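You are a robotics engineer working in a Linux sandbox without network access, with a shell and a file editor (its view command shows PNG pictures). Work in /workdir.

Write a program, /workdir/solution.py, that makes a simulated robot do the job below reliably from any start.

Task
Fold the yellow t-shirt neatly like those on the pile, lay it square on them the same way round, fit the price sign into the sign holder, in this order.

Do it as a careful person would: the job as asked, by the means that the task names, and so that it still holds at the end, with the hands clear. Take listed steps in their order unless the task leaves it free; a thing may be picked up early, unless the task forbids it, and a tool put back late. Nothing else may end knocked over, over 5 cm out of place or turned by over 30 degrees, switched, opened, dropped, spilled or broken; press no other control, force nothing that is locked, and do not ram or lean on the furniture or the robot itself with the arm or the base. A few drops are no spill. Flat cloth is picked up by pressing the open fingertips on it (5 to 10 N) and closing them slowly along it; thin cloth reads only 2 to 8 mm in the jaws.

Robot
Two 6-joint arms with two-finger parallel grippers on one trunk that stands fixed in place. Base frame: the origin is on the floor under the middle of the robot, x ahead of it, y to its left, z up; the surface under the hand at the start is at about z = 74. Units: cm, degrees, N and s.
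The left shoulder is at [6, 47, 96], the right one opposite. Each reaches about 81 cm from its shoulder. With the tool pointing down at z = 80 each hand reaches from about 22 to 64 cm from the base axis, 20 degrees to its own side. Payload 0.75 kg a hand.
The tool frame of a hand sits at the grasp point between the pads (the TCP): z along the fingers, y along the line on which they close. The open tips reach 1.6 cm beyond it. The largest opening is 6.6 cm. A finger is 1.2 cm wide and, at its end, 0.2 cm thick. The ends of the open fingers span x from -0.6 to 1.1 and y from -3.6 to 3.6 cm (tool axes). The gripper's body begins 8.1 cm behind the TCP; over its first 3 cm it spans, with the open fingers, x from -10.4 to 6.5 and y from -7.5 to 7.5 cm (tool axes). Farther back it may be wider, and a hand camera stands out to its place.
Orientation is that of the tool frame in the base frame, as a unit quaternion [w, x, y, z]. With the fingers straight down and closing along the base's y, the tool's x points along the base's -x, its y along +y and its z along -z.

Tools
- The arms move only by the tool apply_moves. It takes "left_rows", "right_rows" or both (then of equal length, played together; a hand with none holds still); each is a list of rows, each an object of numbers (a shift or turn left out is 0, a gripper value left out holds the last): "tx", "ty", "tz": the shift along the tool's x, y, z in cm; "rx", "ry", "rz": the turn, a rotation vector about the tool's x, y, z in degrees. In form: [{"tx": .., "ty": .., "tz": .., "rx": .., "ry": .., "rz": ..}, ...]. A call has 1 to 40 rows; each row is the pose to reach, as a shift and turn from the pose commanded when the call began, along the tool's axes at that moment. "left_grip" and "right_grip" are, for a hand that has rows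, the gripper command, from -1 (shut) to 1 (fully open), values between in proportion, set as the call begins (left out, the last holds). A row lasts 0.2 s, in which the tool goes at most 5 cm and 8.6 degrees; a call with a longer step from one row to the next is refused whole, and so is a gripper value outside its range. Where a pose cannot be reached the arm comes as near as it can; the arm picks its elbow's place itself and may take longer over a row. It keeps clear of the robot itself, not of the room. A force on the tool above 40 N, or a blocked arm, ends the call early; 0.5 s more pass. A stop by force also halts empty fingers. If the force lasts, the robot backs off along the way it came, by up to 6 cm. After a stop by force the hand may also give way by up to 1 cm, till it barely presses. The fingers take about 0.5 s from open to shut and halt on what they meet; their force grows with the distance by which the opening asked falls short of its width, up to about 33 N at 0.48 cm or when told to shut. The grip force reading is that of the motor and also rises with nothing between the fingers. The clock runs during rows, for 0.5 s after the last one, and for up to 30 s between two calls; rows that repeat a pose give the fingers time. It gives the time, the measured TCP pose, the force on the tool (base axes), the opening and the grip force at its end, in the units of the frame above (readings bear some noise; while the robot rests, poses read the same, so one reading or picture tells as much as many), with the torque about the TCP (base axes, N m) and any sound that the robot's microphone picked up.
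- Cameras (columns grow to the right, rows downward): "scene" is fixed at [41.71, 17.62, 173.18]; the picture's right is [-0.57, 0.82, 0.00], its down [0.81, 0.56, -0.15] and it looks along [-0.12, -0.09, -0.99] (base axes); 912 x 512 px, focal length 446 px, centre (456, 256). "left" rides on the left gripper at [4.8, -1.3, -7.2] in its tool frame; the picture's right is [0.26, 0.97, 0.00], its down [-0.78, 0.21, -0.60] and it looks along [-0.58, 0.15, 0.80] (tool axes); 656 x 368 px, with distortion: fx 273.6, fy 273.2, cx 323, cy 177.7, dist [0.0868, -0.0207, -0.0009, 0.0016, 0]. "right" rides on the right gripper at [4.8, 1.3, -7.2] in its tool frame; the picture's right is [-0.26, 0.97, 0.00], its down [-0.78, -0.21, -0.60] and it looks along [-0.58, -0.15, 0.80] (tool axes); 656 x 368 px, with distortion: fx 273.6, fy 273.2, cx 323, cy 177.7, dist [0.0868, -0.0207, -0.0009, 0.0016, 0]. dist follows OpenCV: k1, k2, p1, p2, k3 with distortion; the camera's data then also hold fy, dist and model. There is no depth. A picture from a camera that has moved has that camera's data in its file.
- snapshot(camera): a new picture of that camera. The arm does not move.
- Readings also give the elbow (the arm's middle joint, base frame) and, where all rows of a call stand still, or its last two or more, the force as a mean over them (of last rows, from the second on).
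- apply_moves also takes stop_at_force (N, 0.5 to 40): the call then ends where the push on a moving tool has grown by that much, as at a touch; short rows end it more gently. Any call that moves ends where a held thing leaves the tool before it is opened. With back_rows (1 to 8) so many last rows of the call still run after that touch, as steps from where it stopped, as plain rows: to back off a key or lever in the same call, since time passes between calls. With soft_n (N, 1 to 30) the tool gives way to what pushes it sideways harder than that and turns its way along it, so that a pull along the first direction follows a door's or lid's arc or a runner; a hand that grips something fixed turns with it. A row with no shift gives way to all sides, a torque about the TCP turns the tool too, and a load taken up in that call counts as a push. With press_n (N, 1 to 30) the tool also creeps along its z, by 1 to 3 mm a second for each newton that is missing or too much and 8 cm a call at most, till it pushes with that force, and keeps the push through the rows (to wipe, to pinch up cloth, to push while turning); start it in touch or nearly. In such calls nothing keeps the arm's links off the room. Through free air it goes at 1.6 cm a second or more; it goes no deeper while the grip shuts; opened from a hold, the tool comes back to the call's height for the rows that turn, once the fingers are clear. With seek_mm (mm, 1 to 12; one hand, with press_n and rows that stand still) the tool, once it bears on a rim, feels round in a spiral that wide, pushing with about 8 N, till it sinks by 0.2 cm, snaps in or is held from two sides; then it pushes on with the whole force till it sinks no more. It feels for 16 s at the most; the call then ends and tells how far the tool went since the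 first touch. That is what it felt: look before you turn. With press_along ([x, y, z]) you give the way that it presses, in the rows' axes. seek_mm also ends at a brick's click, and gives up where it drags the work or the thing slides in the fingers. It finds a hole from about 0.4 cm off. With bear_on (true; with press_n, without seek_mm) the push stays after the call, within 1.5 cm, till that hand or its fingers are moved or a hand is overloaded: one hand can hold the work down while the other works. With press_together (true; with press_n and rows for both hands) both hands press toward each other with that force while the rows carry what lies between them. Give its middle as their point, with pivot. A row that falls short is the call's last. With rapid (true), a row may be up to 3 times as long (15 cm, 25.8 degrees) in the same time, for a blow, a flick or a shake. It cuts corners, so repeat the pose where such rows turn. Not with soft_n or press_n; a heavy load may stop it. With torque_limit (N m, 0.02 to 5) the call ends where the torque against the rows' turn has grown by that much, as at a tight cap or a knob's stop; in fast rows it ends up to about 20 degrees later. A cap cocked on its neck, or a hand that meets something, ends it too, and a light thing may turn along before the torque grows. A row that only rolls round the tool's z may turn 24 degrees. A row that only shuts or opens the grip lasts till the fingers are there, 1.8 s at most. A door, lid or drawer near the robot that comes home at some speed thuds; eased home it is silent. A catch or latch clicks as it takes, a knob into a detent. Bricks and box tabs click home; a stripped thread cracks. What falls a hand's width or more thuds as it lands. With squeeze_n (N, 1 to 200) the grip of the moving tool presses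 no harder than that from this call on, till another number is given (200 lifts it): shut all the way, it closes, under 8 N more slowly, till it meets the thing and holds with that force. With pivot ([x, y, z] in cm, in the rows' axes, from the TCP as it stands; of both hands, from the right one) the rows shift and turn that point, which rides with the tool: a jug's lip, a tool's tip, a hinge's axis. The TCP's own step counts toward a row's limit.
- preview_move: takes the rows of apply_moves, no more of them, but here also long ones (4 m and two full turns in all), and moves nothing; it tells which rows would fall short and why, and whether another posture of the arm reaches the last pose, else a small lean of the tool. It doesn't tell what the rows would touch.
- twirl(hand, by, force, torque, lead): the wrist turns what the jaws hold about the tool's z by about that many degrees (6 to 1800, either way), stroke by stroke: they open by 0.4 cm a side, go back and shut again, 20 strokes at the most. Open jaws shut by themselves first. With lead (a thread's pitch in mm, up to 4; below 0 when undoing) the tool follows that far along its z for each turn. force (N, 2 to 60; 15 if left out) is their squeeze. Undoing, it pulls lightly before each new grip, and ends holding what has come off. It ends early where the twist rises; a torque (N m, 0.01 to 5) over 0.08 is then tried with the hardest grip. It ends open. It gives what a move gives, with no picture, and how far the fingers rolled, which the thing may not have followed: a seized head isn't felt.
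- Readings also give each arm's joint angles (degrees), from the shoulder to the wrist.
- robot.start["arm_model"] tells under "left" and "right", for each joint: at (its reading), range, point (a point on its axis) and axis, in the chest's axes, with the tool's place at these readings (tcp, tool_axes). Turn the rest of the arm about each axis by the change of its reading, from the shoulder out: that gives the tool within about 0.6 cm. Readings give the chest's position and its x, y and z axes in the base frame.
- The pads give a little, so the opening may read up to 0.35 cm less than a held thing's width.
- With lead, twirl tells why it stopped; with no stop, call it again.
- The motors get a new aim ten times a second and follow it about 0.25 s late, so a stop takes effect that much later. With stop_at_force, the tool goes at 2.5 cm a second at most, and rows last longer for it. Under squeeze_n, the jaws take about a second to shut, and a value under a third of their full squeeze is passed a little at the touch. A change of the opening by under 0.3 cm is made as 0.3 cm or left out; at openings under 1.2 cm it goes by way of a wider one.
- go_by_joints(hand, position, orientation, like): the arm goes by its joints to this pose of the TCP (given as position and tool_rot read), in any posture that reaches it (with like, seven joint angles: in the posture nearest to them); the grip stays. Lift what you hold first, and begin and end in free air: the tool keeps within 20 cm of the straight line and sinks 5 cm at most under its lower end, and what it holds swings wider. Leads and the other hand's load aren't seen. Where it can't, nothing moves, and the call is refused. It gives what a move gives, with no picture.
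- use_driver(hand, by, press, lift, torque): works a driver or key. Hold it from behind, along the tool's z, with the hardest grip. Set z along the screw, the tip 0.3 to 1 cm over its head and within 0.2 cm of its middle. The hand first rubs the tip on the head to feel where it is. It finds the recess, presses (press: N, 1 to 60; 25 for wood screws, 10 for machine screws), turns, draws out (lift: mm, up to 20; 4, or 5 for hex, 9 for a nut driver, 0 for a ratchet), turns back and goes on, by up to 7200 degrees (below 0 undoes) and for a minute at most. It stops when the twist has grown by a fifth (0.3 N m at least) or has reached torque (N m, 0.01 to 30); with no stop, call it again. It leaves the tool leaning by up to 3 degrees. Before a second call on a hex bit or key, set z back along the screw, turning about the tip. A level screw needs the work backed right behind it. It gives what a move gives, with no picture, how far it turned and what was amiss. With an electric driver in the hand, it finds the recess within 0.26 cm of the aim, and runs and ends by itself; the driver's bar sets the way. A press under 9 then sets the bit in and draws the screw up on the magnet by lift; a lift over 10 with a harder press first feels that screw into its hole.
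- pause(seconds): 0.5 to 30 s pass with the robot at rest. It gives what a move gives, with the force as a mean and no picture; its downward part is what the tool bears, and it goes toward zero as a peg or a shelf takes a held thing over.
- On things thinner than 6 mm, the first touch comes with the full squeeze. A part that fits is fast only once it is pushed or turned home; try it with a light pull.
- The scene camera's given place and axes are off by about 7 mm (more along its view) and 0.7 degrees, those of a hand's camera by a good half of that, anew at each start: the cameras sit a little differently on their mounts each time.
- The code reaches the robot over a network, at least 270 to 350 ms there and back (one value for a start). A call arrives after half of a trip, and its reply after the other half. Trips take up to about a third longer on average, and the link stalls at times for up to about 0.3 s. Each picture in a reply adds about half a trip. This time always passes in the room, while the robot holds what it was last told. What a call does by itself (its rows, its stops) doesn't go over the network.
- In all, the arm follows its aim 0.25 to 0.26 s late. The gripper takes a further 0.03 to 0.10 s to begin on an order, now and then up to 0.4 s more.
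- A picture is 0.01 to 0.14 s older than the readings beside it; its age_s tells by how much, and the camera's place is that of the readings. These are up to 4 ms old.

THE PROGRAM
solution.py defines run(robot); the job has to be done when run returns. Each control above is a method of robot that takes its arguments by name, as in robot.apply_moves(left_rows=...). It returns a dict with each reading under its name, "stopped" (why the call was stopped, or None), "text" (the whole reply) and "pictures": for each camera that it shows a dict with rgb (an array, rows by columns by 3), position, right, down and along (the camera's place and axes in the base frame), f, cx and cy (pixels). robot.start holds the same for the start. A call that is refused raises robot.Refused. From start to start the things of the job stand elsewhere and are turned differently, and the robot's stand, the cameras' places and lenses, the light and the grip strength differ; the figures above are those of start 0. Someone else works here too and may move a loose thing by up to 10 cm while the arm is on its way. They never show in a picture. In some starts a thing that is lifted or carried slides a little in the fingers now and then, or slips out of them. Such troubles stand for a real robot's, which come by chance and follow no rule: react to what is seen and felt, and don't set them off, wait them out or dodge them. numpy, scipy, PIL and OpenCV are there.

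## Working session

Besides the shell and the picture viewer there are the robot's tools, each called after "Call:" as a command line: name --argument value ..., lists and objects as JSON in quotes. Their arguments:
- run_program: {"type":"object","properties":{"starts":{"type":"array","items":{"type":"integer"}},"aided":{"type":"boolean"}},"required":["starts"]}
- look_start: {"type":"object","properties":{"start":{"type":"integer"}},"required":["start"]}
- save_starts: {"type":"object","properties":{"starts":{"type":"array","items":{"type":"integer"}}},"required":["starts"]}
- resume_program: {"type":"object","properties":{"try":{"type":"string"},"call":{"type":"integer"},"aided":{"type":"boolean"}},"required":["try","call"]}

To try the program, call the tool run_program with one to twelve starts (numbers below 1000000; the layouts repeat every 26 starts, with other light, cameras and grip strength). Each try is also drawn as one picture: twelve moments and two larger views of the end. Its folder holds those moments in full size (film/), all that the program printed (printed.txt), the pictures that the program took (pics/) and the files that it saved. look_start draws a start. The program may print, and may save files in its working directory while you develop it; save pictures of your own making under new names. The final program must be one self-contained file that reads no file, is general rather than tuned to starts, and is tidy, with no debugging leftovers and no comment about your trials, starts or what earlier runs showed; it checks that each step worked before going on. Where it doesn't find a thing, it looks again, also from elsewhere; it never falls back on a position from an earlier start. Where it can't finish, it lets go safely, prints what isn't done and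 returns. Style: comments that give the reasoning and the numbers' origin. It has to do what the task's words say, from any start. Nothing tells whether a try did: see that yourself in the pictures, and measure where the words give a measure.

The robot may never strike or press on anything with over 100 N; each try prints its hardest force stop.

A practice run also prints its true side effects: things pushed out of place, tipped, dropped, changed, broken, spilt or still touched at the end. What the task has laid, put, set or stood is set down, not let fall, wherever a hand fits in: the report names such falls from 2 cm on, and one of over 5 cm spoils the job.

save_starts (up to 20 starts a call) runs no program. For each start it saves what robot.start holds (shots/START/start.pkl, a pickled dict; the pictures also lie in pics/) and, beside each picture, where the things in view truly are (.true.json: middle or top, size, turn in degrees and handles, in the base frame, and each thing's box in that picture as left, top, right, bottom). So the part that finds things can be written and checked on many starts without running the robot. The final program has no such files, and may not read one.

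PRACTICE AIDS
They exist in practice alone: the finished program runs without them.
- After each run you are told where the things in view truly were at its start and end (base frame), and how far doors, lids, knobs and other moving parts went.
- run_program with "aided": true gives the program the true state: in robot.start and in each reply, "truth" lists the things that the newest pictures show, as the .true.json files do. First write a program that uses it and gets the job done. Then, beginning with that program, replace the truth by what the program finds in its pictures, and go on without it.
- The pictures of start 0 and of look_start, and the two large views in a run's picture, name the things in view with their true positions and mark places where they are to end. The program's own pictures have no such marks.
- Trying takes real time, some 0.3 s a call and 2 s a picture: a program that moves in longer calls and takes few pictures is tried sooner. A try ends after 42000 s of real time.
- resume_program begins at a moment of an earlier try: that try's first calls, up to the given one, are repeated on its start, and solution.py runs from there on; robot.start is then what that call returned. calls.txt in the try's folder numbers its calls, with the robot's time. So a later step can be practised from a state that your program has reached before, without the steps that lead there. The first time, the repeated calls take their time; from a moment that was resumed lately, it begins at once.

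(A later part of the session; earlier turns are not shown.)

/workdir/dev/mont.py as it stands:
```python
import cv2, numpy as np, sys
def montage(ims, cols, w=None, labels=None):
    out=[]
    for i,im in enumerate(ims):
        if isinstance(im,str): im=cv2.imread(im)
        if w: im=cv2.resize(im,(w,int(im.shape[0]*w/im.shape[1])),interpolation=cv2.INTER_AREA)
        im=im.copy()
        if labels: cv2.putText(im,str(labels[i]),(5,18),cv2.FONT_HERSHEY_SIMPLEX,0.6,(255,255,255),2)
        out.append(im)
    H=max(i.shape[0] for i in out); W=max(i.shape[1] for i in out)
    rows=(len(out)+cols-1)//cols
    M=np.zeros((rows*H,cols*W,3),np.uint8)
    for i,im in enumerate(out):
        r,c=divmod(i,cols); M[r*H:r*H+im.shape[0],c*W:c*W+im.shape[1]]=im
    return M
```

View /workdir/view/a.jpg

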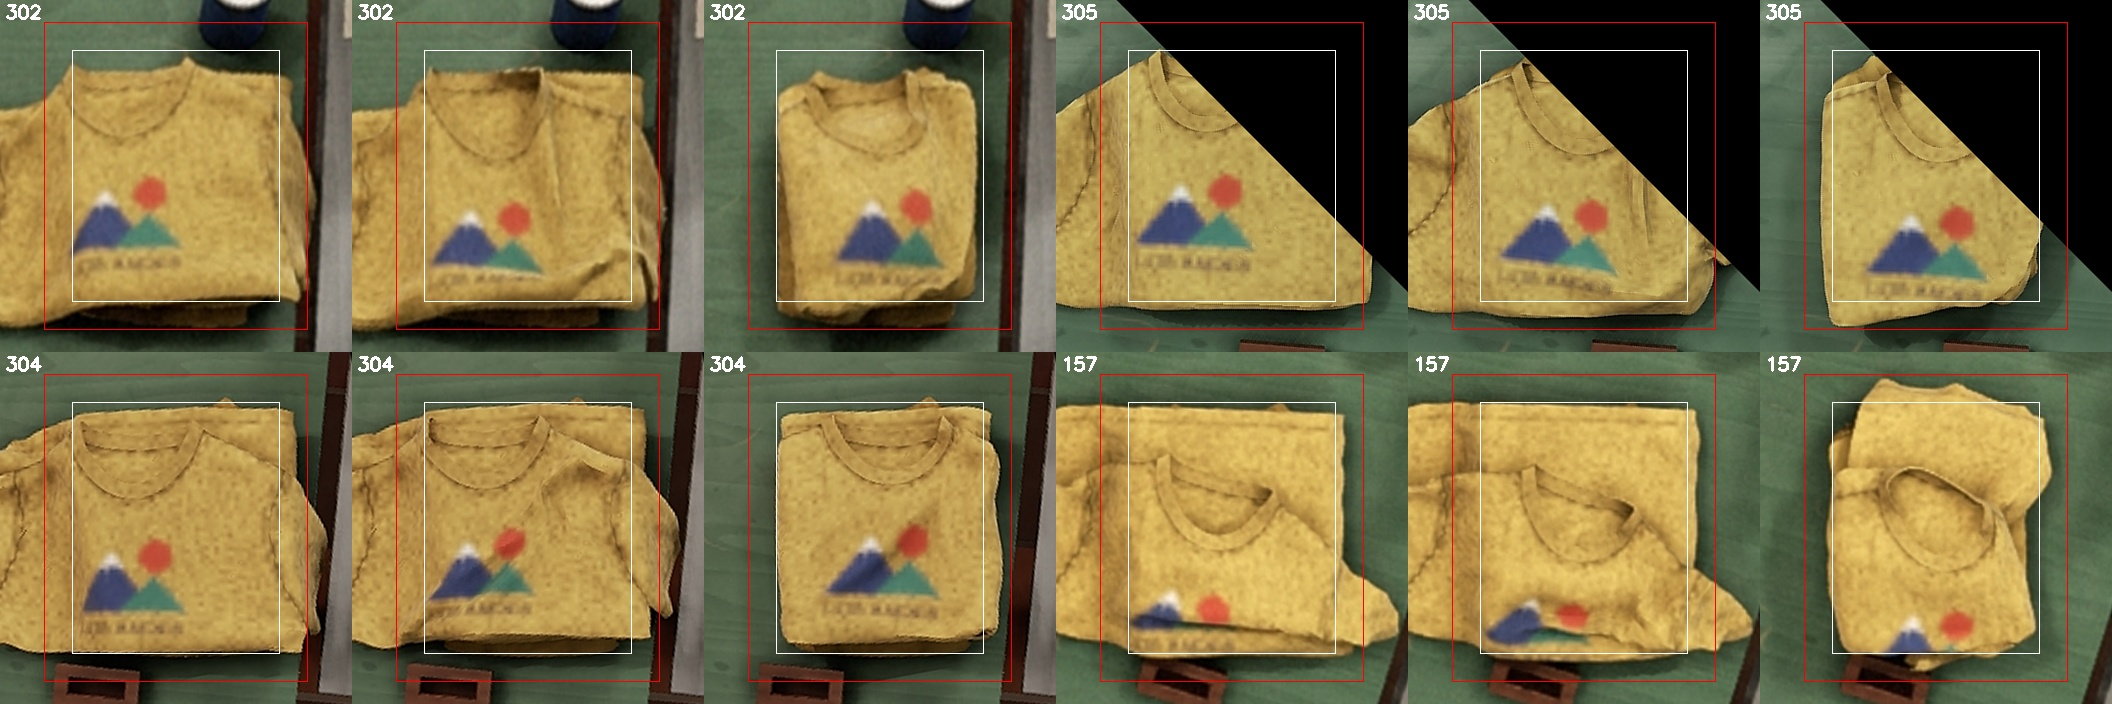

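```bash
cd /workdir && for s in 157 235 287 304; do echo "=== $s"; grep -E "^(HEAP|FLAT|DOUBLED|GRIP|SLEEVE|SLIP|PILE|TIPS|PLAN)" runs/050_start$s/log.txt | cut -c1-150 | head -48; done
```

```text
=== 157
HEAP 271.12 [54.95 22.31  0.  ] [55.1  11.24  0.  ] [53.37 32.86  0.  ] -7.45 3.12 [40. 13.  0.]
TIPS 0.4 1.5
HEAP 318.38 [43.4 24.6  0. ] [40.77 13.48  0.  ] [45.28 35.48  0.  ] 2.66 8.37 [40. 13.  0.]
TIPS 1.4 2.2
PLAN -2.23 Stroke(hand='right', start=array([57.20338089, -1.66195331,  0.        ]), shift=array([-1.5, -1.5,  0. ]), heading=np.float64(41.523292240
PILE want (55.7 -3.2 h12.0) got (54.9 -3.4 h15.2) 0.77
HEAP 318.19 [43.4  24.61  0.  ] [40.77 13.48  0.  ] [45.28 35.48  0.  ] 2.66 8.91 [40. 13.  0.]
TIPS 1.4 2.2
GRIP left [(0.29, 4.3), (0.21, 31.3)]
GRIP right [(0.39, 4.7), (0.26, 31.2)]
FLAT PLAN (42.8 36.3 h-55.0)
FLAT (55.6 18.1 h-55.0) (44.6 37.0 h-60.8) 1.0 0.80691177 1.0 [25.61  0.18 26.4   1.48]
GRIP left [(0.29, 31.0)]
GRIP right [(0.39, 9.7), (0.29, 30.7)]
DOUBLED PLAN (43.4 -3.0 h15.2) (54.9 -3.4 h15.2)
DOUBLED (43.4 -3.0 h15.2) (40.6 -2.8 h15.0) [-2.7   0.94] -0.36 1.0 0.684777
SLEEVE left 224 [-2.5 18.  74.7]
SLEEVE right 208 [ -2.5 -18.5  74.7]
GRIP left [(0.47, 6.4), (0.34, 30.6)]
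GRIP right [(0.47, 6.8), (0.36, 30.6)]
FLAT (55.6 18.1 h-55.0) (43.7 35.8 h-58.7) 1.0 0.7260117 1.0 None
GRIP left [(0.36, 9.8), (0.31, 31.2)]
GRIP right [(0.39, 30.7)]
DOUBLED PLAN (43.4 -3.0 h15.2) (54.9 -3.4 h15.2)
DOUBLED (43.4 -3.0 h15.2) (37.3 -1.8 h3.6) [-5.6   2.81] -19.27 1.0 0.26678458
DOUBLED (43.4 -3.0 h15.2) (38.1 -2.2 h6.7) [-4.98  2.18] -14.15 1.0 0.1890972
SLEEVE left 224 [-1.5 18.  74.7]
SLEEVE right 208 None
DOUBLED (43.4 -3.0 h15.2) (37.3 -1.8 h3.7) [-5.6   2.81] -19.2 1.0 0.25857434
DOUBLED (43.4 -3.0 h15.2) (39.3 -3.7 h12.9) [-4.18  0.41] -3.8 1.0 0.28137213
DOUBLED (43.4 -3.0 h15.2) (37.5 -2.4 h6.4) [-5.53  2.18] -14.7 1.0 0.3042509
GRIP right [(0.26, 5.5), (0.21, 31.3)]
DOUBLED (43.4 -3.0 h15.2) (37.5 -3.0 h6.7) [-5.77  1.58] -14.14 1.0 0.4126763
GRIP right [(0.29, 7.4), (0.23, 31.1)]
GRIP left [(0.18, 30.8)]
GRIP left [(0.47, 4.6), (0.29, 30.8)]
=== 235
HEAP 271.56 [54.77 21.88  0.  ] [55.03 10.98  0.  ] [52.42 32.14  0.  ] -7.21 4.16 [41. 13.  0.]
TIPS 0.4 0.5
HEAP 309.75 [44.9  23.63  0.  ] [42.02 12.48  0.  ] [46.53 34.48  0.  ] 2.88 7.9 [41. 13.  0.]
TIPS 1.1 0.8
PLAN -2.02 Stroke(hand='right', start=array([60.70783661, -3.30421629,  0.        ]), shift=array([-1.5, -3. ,  0. ]), heading=np.float64(38.614767832
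PILE want (55.8 -4.3 h9.1) got (55.3 -4.6 h10.0) 0.0
HEAP 309.62 [44.9  23.62  0.  ] [42.02 12.48  0.  ] [46.53 34.48  0.  ] 2.88 8.3 [41. 13.  0.]
TIPS 1.1 0.8
GRIP left [(0.36, 8.9), (0.3, 33.2)]
GRIP right [(0.38, 4.0), (0.25, 32.7)]
FLAT PLAN (42.8 36.3 h-55.0)
FLAT (55.6 18.1 h-55.0) (46.1 35.4 h-61.4) 1.0 0.8527025 0.95 [25.56  1.03 26.76  2.65]
GRIP left [(0.38, 8.2), (0.28, 33.1)]
GRIP right [(0.34, 9.7), (0.28, 33.1)]
DOUBLED PLAN (43.9 -3.2 h10.0) (55.3 -4.6 h10.0)
DOUBLED (43.9 -3.2 h10.0) (41.4 -1.9 h11.6) [-2.22  1.7 ] 2.65 1.0 0.5758292
SLEEVE left 224 [-2.5 18.  74.7]
SLEEVE right 172 [ -1.  -16.5  74.7]
GRIP left [(0.43, 33.0)]
GRIP right [(0.4, 12.4), (0.34, 32.9)]
FLAT (55.6 18.1 h-55.0) (45.2 37.6 h-58.2) 1.0 0.67308974 0.95 None
GRIP left [(0.32, 33.3)]
GRIP right [(0.38, 5.2), (0.28, 32.9)]
DOUBLED PLAN (43.9 -3.2 h10.0) (55.3 -4.6 h10.0)
DOUBLED (43.9 -3.2 h10.0) (43.3 -3.0 h9.0) [-0.59  0.32] -1.65 1.0 0.6255306
DOUBLED (43.9 -3.2 h10.0) (43.3 -3.1 h8.5) [-0.61  0.18] -2.55 1.0 0.6202598
DOUBLED (43.9 -3.2 h10.0) (44.4 -3.2 h12.2) [ 0.49 -0.09] 3.61 1.0 0.6225341
DOUBLED (43.9 -3.2 h10.0) (43.0 -3.1 h9.1) [-0.83  0.2 ] -1.48 1.0 0.6088286
DOUBLED (43.9 -3.2 h10.0) (43.1 -3.2 h9.3) [-0.82  0.16] -1.21 1.0 0.6082604
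GRIP right [(0.5, 8.5), (0.36, 33.0)]
GRIP left [(0.22, 12.8), (0.18, 33.1)]
GRIP left [(0.34, 4.1), (0.2, 33.2)]
GRIP left [(0.41, 11.8), (0.34, 32.4)]
=== 287
HEAP 286.62 [55.54 22.22  0.  ] [55.8  10.99  0.  ] [53.4  32.88  0.  ] -7.71 4.23 [41. 13.  0.]
TIPS 1.1 1.6
HEAP 314.75 [44.15 24.53  0.  ] [42.43 13.24  0.  ] [45.6  35.25  0.  ] 2.02 8.6 [41. 13.  0.]
TIPS 1.4 1.8
PLAN -1.72 Stroke(hand='right', start=array([60.8660242 , -3.38748197,  0.        ]), shift=array([-1.5, -3. ,  0. ]), heading=np.float64(38.480878447
PILE want (56.0 -4.4 h9.0) got (55.3 -4.9 h9.4) 0.0
HEAP 315.06 [44.14 24.53  0.  ] [42.43 13.24  0.  ] [45.6  35.25  0.  ] 2.02 9.08 [41. 13.  0.]
TIPS 1.4 1.8
GRIP left [(0.4, 3.7), (0.24, 32.2)]
GRIP right [(0.26, 32.0)]
FLAT PLAN (42.8 35.3 h-55.0)
FLAT (55.6 17.1 h-55.0) (45.0 35.7 h-59.0) 1.0 0.74592716 1.0 None
GRIP left [(0.26, 32.0)]
GRIP right [(0.31, 31.4)]
DOUBLED PLAN (43.9 -3.4 h9.4) (55.3 -4.9 h9.4)
DOUBLED (43.9 -3.4 h9.4) (42.5 -2.5 h10.8) [-1.19  1.08] 2.29 1.0 0.66218495
DOUBLED (43.9 -3.4 h9.4) (42.6 -2.5 h10.9) [-1.15  1.05] 2.43 1.0 0.6584959
DOUBLED (43.9 -3.4 h9.4) (43.8 -2.0 h12.9) [0.17 1.34] 5.79 1.0 0.57631516
DOUBLED (43.9 -3.4 h9.4) (42.2 -2.5 h11.1) [-1.56  1.08] 2.84 1.0 0.6409076
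DOUBLED (43.9 -3.4 h9.4) (42.1 -2.5 h10.3) [-1.57  1.14] 1.55 1.0 0.6466837
GRIP right [(0.37, 31.9)]
GRIP left [(0.18, 32.2)]
GRIP left [(0.35, 8.7), (0.26, 31.5)]
=== 304
HEAP 296.56 [56.33 39.88  0.  ] [61.19 29.51  0.  ] [49.82 48.01  0.  ] -9.0 24.09 [45. 12.  0.]
TIPS 0.2 1.1
HEAP 370.56 [48.36 25.    0.  ] [46.78 12.22  0.  ] [52.27 38.23  0.  ] -0.73 8.04 [45. 12.  0.]
TIPS 1.2 0.4
PLAN 15.24 Stroke(hand='left', start=array([64.86892761, 12.49902909,  0.        ]), shift=array([ -9. , -13.5,   0. ]), heading=np.float64(-30.373040
PILE want (59.3 -5.7 h5.4) got (59.3 -5.6 h5.5) 2.73
PLAN 7.81 None
HEAP 369.94 [48.35 25.01  0.  ] [46.78 12.22  0.  ] [52.27 38.23  0.  ] -0.73 7.96 [45. 12.  0.]
TIPS 1.2 0.4
GRIP left [(0.36, 5.8), (0.27, 33.1)]
GRIP right [(0.27, 33.0)]
FLAT PLAN (44.1 32.1 h-40.0)
FLAT (61.1 17.8 h-40.0) (41.9 31.7 h-41.1) 1.0 0.4927573 1.0 [25.56  1.58 26.75  3.22]
GRIP left [(0.42, 12.4), (0.32, 32.6)]
GRIP right [(0.0, 25.8)]
GRIP right [(0.29, 32.6)]
DOUBLED PLAN (48.0 -3.3 h5.5) (59.3 -5.6 h5.5)
DOUBLED (48.0 -3.3 h5.5) (46.5 -2.7 h7.1) [-1.42  0.67] 2.65 1.0 0.54293364
DOUBLED (48.0 -3.3 h5.5) (46.5 -2.8 h7.2) [-1.42  0.66] 2.73 1.0 0.54182035
DOUBLED (48.0 -3.3 h5.5) (48.2 -1.8 h6.2) [0.34 1.44] 1.07 1.0 0.4999963
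DOUBLED (48.0 -3.3 h5.5) (46.6 -2.1 h5.7) [-1.24  1.27] 0.37 1.0 0.54667133
GRIP right [(0.23, 6.1), (0.18, 32.8)]
DOUBLED (48.0 -3.3 h5.5) (48.0 -2.0 h2.7) [0.19 1.3 ] -4.62 1.0 0.47720155
GRIP right [(0.43, 33.1)]
GRIP left [(0.49, 9.1), (0.34, 32.7)]
```

```bash
cd /workdir && cat dev/pk.py; cat dev/seq.py | head -40
```

```text
"""pk.py run "starts" [pattern] [scale]: bare pile and packet in the pile's frame, calibrated camera"""
import sys,glob,re,json,numpy as np,cv2; sys.path.insert(0,'/workdir/dev')
from mont import montage
src=''.join(open(f'/workdir/src/p{i}.py').read() for i in(1,2,3)); log=lambda *a:None; exec(src)
def load(f):
    p=json.load(open(f[:-4]+'.json')); p['rgb']=cv2.imread(f)[...,::-1].copy(); return p
def nums(s): return [float(x) for x in re.findall(r'-?\d+\.?\d*(?:e[-+]?\d+)?',s)]
def shots(d):
    fs=sorted(glob.glob(d+'/pics/*_scene.png')); lines=open(d+'/log.txt').read().split('\n')
    cnt=np.cumsum([bool(re.match(r'  snap \d+ scene',l)) for l in lines]); off=len(fs)-1-cnt[-1]
    c=nums(next(l for l in lines if l.startswith('CAL'))); err=(np.array(c[1:4]),Rot.from_rotvec(c[4:7],degrees=True))
    def get(pat,k=0,dd=0):
        hits=[i for i,l in enumerate(lines) if re.search(pat,l)]
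        if not hits or k>=len(hits): return None
        p=load(fs[cnt[hits[k]]+off+dd]); v=View(p,*err); v.rgb=p['rgb']; return v
    return lines,get
def rect(v,P,z,s,R=(16,16),marks=True):
    g=np.stack(np.meshgrid(np.arange(R[0],-R[0],-1/s),np.arange(R[1],-R[1],-1/s),z,indexing='ij'),-1)[:,:,0]
    uv=v.project(P.to_base(g)).astype(np.float32); im=cv2.remap(v.rgb,uv[...,0],uv[...,1],cv2.INTER_CUBIC)[...,::-1].copy()
    for m,c in((0,(255,255,255)),(2.5,(0,0,255)))[:2*marks]:
        cv2.rectangle(im,(int((R[1]-9.45-m)*s),int((R[0]-11.45-m)*s)),(int((R[1]+9.45+m)*s),int((R[0]+11.45+m)*s)),c,1)
    return im
def pile_of(lines):
    l=next(l for l in lines if l.startswith('DOUBLED PLAN')); q=nums(l); F=Place(vec(q[0],q[1],0),q[2]); return Place(vec(q[3],q[4],0),q[5]) if len(q)>3 else Place(F(11.2,-3.3),q[2])
if __name__=='__main__':
    run=sys.argv[1]; pat=sys.argv[3] if len(sys.argv)>3 else '^STATE laid'; s=float(sys.argv[4]) if len(sys.argv)>4 else 11; L=[]
    for n in sys.argv[2].split():
        lines,get=shots(f'/workdir/runs/{run}_start{n}')
        try: P=pile_of(lines)
        except StopIteration: continue
        for p in pat.split(';'):
            v=get(p)
            if v: L.append((rect(v,P,77.5 if 'FLAT' in p else 79.8,s,(16,23 if 'DOUBLED' in p else 16)),n))
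    cv2.imwrite('/workdir/view/a.jpg',montage([a for a,_ in L],int(sys.argv[5]) if len(sys.argv)>5 else 6,None,[b for _,b in L]))
"""seq.py run "starts" pattern scale cols [flat]: all pictures at matching log lines"""
import sys; sys.path.insert(0,'/workdir/dev')
from pk import *
L=[]; s=float(sys.argv[4])
for n in sys.argv[2].split():
    lines,get=shots(f'/workdir/runs/{sys.argv[1]}_start{n}'); P=pile_of(lines)
    hits=[l for l in lines if re.search(sys.argv[3],l)]
    for k,l in enumerate(hits[:int(sys.argv[6]) if len(sys.argv)>6 else 99]):
        v=get(sys.argv[3],k)
        if l.startswith('FLAT'): im=rect(v,Place(P(3,22),P.heading),74.5,s*16/36,(36,36))
        elif l.startswith('DOUBLED'): im=rect(v,Place(P(0,3),P.heading),78,s*16/23,(23,23))
        else: im=rect(v,P,79.8,s,(16,16))
        L.append((cv2.resize(im,(int(32*s),)*2),n+' '+l[:13]))
cv2.imwrite('/workdir/view/a.jpg',montage([a for a,_ in L],int(sys.argv[5]),None,[b for _,b in L]))
```

```bash
cd /workdir && python3 dev/seq.py 050 "157 235 287 304" "^(FLAT \(|DOUBLED \()" 14 4 4
```

```text
(no output)
```

View /workdir/view/a.jpg

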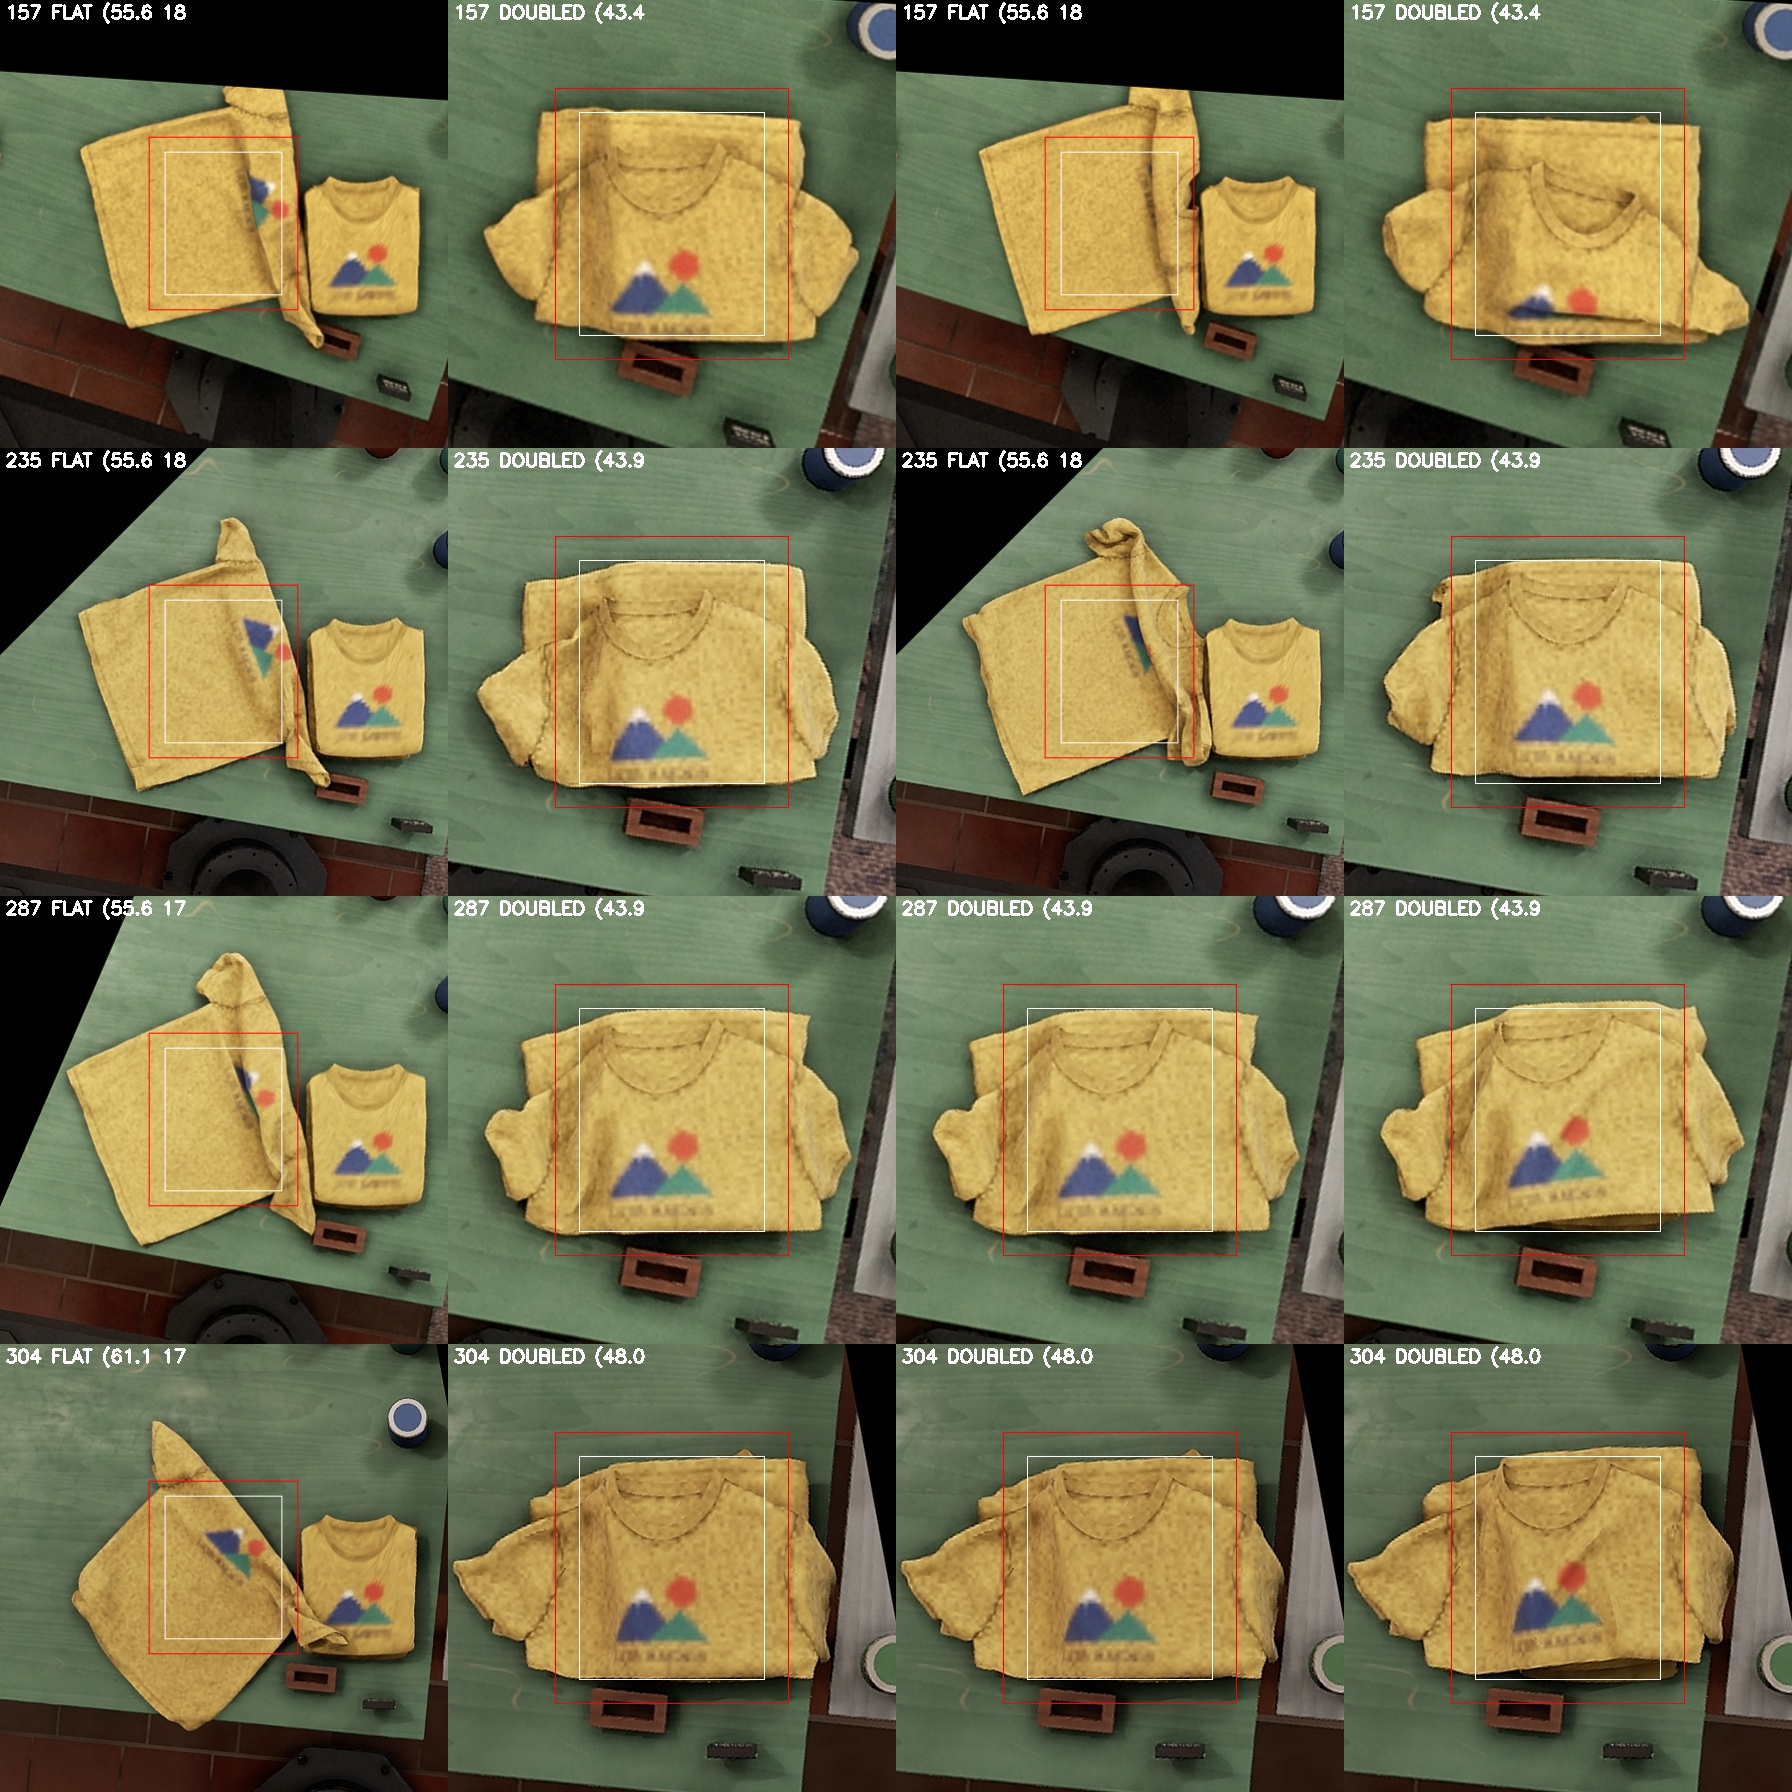

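```bash
cd /workdir && cat dev/xr.py | head -60; ls dev/x*.py; python3 dev/xr.py 050 2>&1 | tail -30
```

```text
"""xr.py RUNS: what explains the hem's length after doubling (DEV logs)"""
import sys; sys.path.insert(0,'/workdir/dev')
from pk import *
exec(open('/workdir/src/p2.py').read())
np.set_printoptions(precision=1,suppress=True,linewidth=240,sign=' ',floatmode='fixed')
def P(t): t=t.replace('h','').split(); return Place(vec(*map(float,t[:2])),float(t[2]))
def own(l):
    m=re.match(r"  snap \d+ scene \('own', (\[\[.*?\]\]), (\[.*?\])",l)
    return np.array(eval(m[1])+[eval(m[2])]) if m else None
def hands(l):
    out={}
    for m in re.finditer(r"([lr]) \[([^\]]*)\] e\[([^\]]*)\] F\[([^\]]*)\] o([\d.]+) g([\d.]+) q\[([^\]]*)\]",l):
        out[m[1]]=(np.array(nums(m[2])),np.array(nums(m[3])),np.array(nums(m[4])),float(m[5]),np.array(nums(m[7])))
    return out
rows=[]
for run in sys.argv[1:]:
  for d in sorted(glob.glob(f'runs/{run}_start*')):
    if not os.path.exists(d+'/log.txt') if 'os' in dir() else False: continue
    try: L=open(d+'/log.txt').read().split('\n')
    except FileNotFoundError: continue
    sol=open(d+'/solution.py').read(); H=float(re.search(r'^HALF = ([\d.]+)',sol,re.M)[1])
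    m=re.search(r'"left": Grip\(line\((-?[\d.]+), SEAM',sol); offL=float(m[1]) if m else 0
    cal=nums(next(l for l in L if l.startswith('CAL')))
    for k in [i for i,l in enumerate(L) if l.startswith('DOUBLED PLAN')]:
        f=max(i for i in range(k) if L[i].startswith('FLAT (')); hem=P(re.findall(r'\(([^)]*)\)',L[f])[1]); q=nums(L[f].split(')')[2])
        tuck=25.5-q[3] if len(q)>3 else 0; tuck=tuck*(tuck>1.5)
        o=[own(l) for l in L[f:k] if own(l) is not None]
        nd=[i for i in range(k,len(L)) if L[i].startswith('DOUBLED (')]
        if not o or not nd: continue
        o=hem.to_own(o[-1]); F=P(re.findall(r'\(([^)]*)\)',L[k])[0]); t=[own(l) for l in L[k:nd[0]] if own(l) is not None]
        if not t: continue
        t=F.to_own(t[0])
        miss={'l':[],'r':[]}; ls=[l for l in L[f:k] if re.match(r'\[\d+ (pinch|shut_on|touch)',l)]
        # last round for each hand
        res={}
        for h in 'lr':
            seq=[(l.split()[1],hands(l)[h]) for l in ls if h in hands(l)]
            ups=[i for i in range(len(seq)-1) if seq[i][1][0][2]-seq[i+1][1][0][2]>0.9 and seq[i][1][3]>3]
            if not ups: break
            tgt=seq[ups[0]][1][0]-seq[ups[0]][1][1]
            i=ups[-1]
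            a=lambda p:(p-tgt)@hem.ahead
            res[h]=(len(ups),a(seq[i+1][1][0]),a(seq[i+2][1][0]),a(seq[-1][1][0]),seq[-1][1][3],seq[i+1][1][0][2]-tgt[2]+2.4,seq[-1][1][4])
        if len(res)<2: continue
        l,r=res['l'],res['r']
        pl=H-tuck+offL-o[0,0]+l[1]; pr=H-tuck-o[1,0]+r[1]
        print(run,d.split('start')[1].ljust(3),'h%4.0f'%hem.heading,'H%.1f tuck%.1f'%(H,tuck),'hem',o[:2,0],'L',l[0],np.array(l[1:4]),'%.2f'%l[4],'R',r[0],np.array(r[1:4]),'%.2f'%r[4],'pinch %.1f %.1f'%(pl,pr),'-> hem',t[:2,0],'neck %.1f'%t[4,0],'diff %5.1f %5.1f'%(t[0,0]-t[4,0],t[1,0]-t[4,0]),'cal',int(cal[0]),np.array(cal[7:15]))
        rows.append([int(run),int(d.split('start')[1]),hem.heading,H,tuck,o[0,0],o[1,0],*l[:6],*r[:6],offL,t[0,0],t[1,0],t[4,0],*cal[7:15],*l[6],*r[6]])
np.save('/tmp/xr.npy',np.array(rows))
dev/xf.py
dev/xr.py
050 157 h -61 H22.2 tuck-0.0 hem [-0.9  0.7] L 1 [ 0.2  0.3  0.5] 0.29 R 1 [ 0.1  0.0 -0.3] 0.29 pinch 22.7 21.6 -> hem [ 21.5  21.1] neck 18.0 diff   3.5   3.1 cal 7 [ 0.2 -0.5 -0.2 -0.1  0.2 -0.2  0.0  0.2]
050 157 h -59 H22.2 tuck0.0 hem [-0.8  0.3] L 1 [ 0.2  0.4  0.6] 0.31 R 1 [ 0.1 -0.1 -0.3] 0.39 pinch 22.8 22.0 -> hem [ 20.5  21.1] neck 15.4 diff   5.1   5.7 cal 7 [ 0.2 -0.5 -0.2 -0.1  0.2 -0.2  0.0  0.2]
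050 224 h -43 H22.2 tuck-0.0 hem [ 1.1  1.4] L 1 [-0.3 -0.1  0.1] 0.31 R 1 [ 0.1  0.1  0.0] 0.30 pinch 20.3 21.0 -> hem [ 18.6  20.1] neck 20.7 diff  -2.1  -0.6 cal 8 [-0.2  0.7  0.0  0.0  1.3 -4.1 -0.1  0.0]
050 235 h -61 H22.2 tuck-0.0 hem [-0.2 -0.7] L 1 [ 0.3  0.3  0.6] 0.28 R 1 [ 0.0 -0.1 -0.3] 0.28 pinch 22.1 23.0 -> hem [ 20.4  21.1] neck 17.8 diff   2.6   3.3 cal 8 [-0.1 -0.1 -0.4  0.1 -0.2  0.2  0.3 -0.1]
050 235 h -58 H22.2 tuck0.0 hem [ 0.6 -1.0] L 1 [ 0.1  0.1  0.4] 0.32 R 1 [ 0.1 -0.1 -0.5] 0.28 pinch 21.1 23.2 -> hem [ 19.5  21.2] neck 19.5 diff   0.1   1.8 cal 8 [-0.1 -0.1 -0.4  0.1 -0.2  0.2  0.3 -0.1]
050 243 h -48 H22.2 tuck-0.0 hem [ 0.9  0.4] L 1 [ 0.1  0.1  0.4] 0.29 R 1 [ 0.0  0.0 -0.3] 0.29 pinch 20.9 21.8 -> hem [ 18.2  20.9] neck 20.8 diff  -2.6   0.2 cal 8 [ 0.1 -0.4  0.1 -0.1  0.6 -1.8 -0.1  0.1]
050 253 h -55 H22.2 tuck0.0 hem [ 1.7  1.2] L 1 [ 0.0  0.1  0.4] 0.32 R 1 [ 0.0 -0.0 -0.1] 0.24 pinch 20.0 21.0 -> hem [ 19.8  20.4] neck 20.8 diff  -1.0  -0.4 cal 8 [-0.2  0.9  0.1  0.1  0.9 -2.8 -0.2 -0.2]
050 287 h -59 H22.2 tuck0.0 hem [-0.3  0.5] L 1 [ 0.0  0.2  0.5] 0.26 R 1 [ 0.1 -0.1 -0.4] 0.31 pinch 22.1 21.8 -> hem [ 18.8  21.2] neck 18.9 diff  -0.1   2.3 cal 8 [ 0.3 -1.1 -0.3  0.0 -0.1  0.0  0.2 -0.0]
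050 302 h -12 H22.2 tuck0.0 hem [ 0.5  1.0] L 1 [-0.2  0.0  0.0] 0.33 R 1 [-0.1 -0.1  0.2] 0.21 pinch 21.0 21.2 -> hem [ 19.9  20.4] neck 20.5 diff  -0.7  -0.1 cal 7 [ 0.1 -0.2  0.0 -0.0  1.0 -3.5  0.1  0.1]
050 304 h -41 H22.2 tuck-0.0 hem [ 2.6  1.1] L 1 [-0.1 -0.1  0.4] 0.32 R 2 [ 0.1  0.1  0.1] 0.29 pinch 19.0 21.2 -> hem [ 18.0  21.7] neck 19.3 diff  -1.2   2.4 cal 8 [ 0.3 -1.0  0.0  0.1 -0.3  0.9  0.0 -0.1]
050 305 h -48 H22.2 tuck-0.0 hem [ 2.0  1.9] L 2 [ 0.5  0.6  0.6] 0.32 R 1 [ 0.1 -0.1 -0.2] 0.31 pinch 20.2 20.4 -> hem [ 15.9  19.2] neck 21.6 diff  -5.7  -2.4 cal 8 [-0.2  0.9  0.1  0.2  0.9 -2.9 -0.1 -0.2]
050 310 h -55 H22.2 tuck-0.0 hem [ 0.9  0.8] L 1 [-0.1  0.0  0.2] 0.26 R 1 [-0.0 -0.2 -0.3] 0.26 pinch 20.6 21.3 -> hem [ 19.0  20.7] neck 21.3 diff  -2.3  -0.6 cal 8 [-0.1  0.5 -0.1  0.2 -0.6  1.9 -0.1 -0.2]
```

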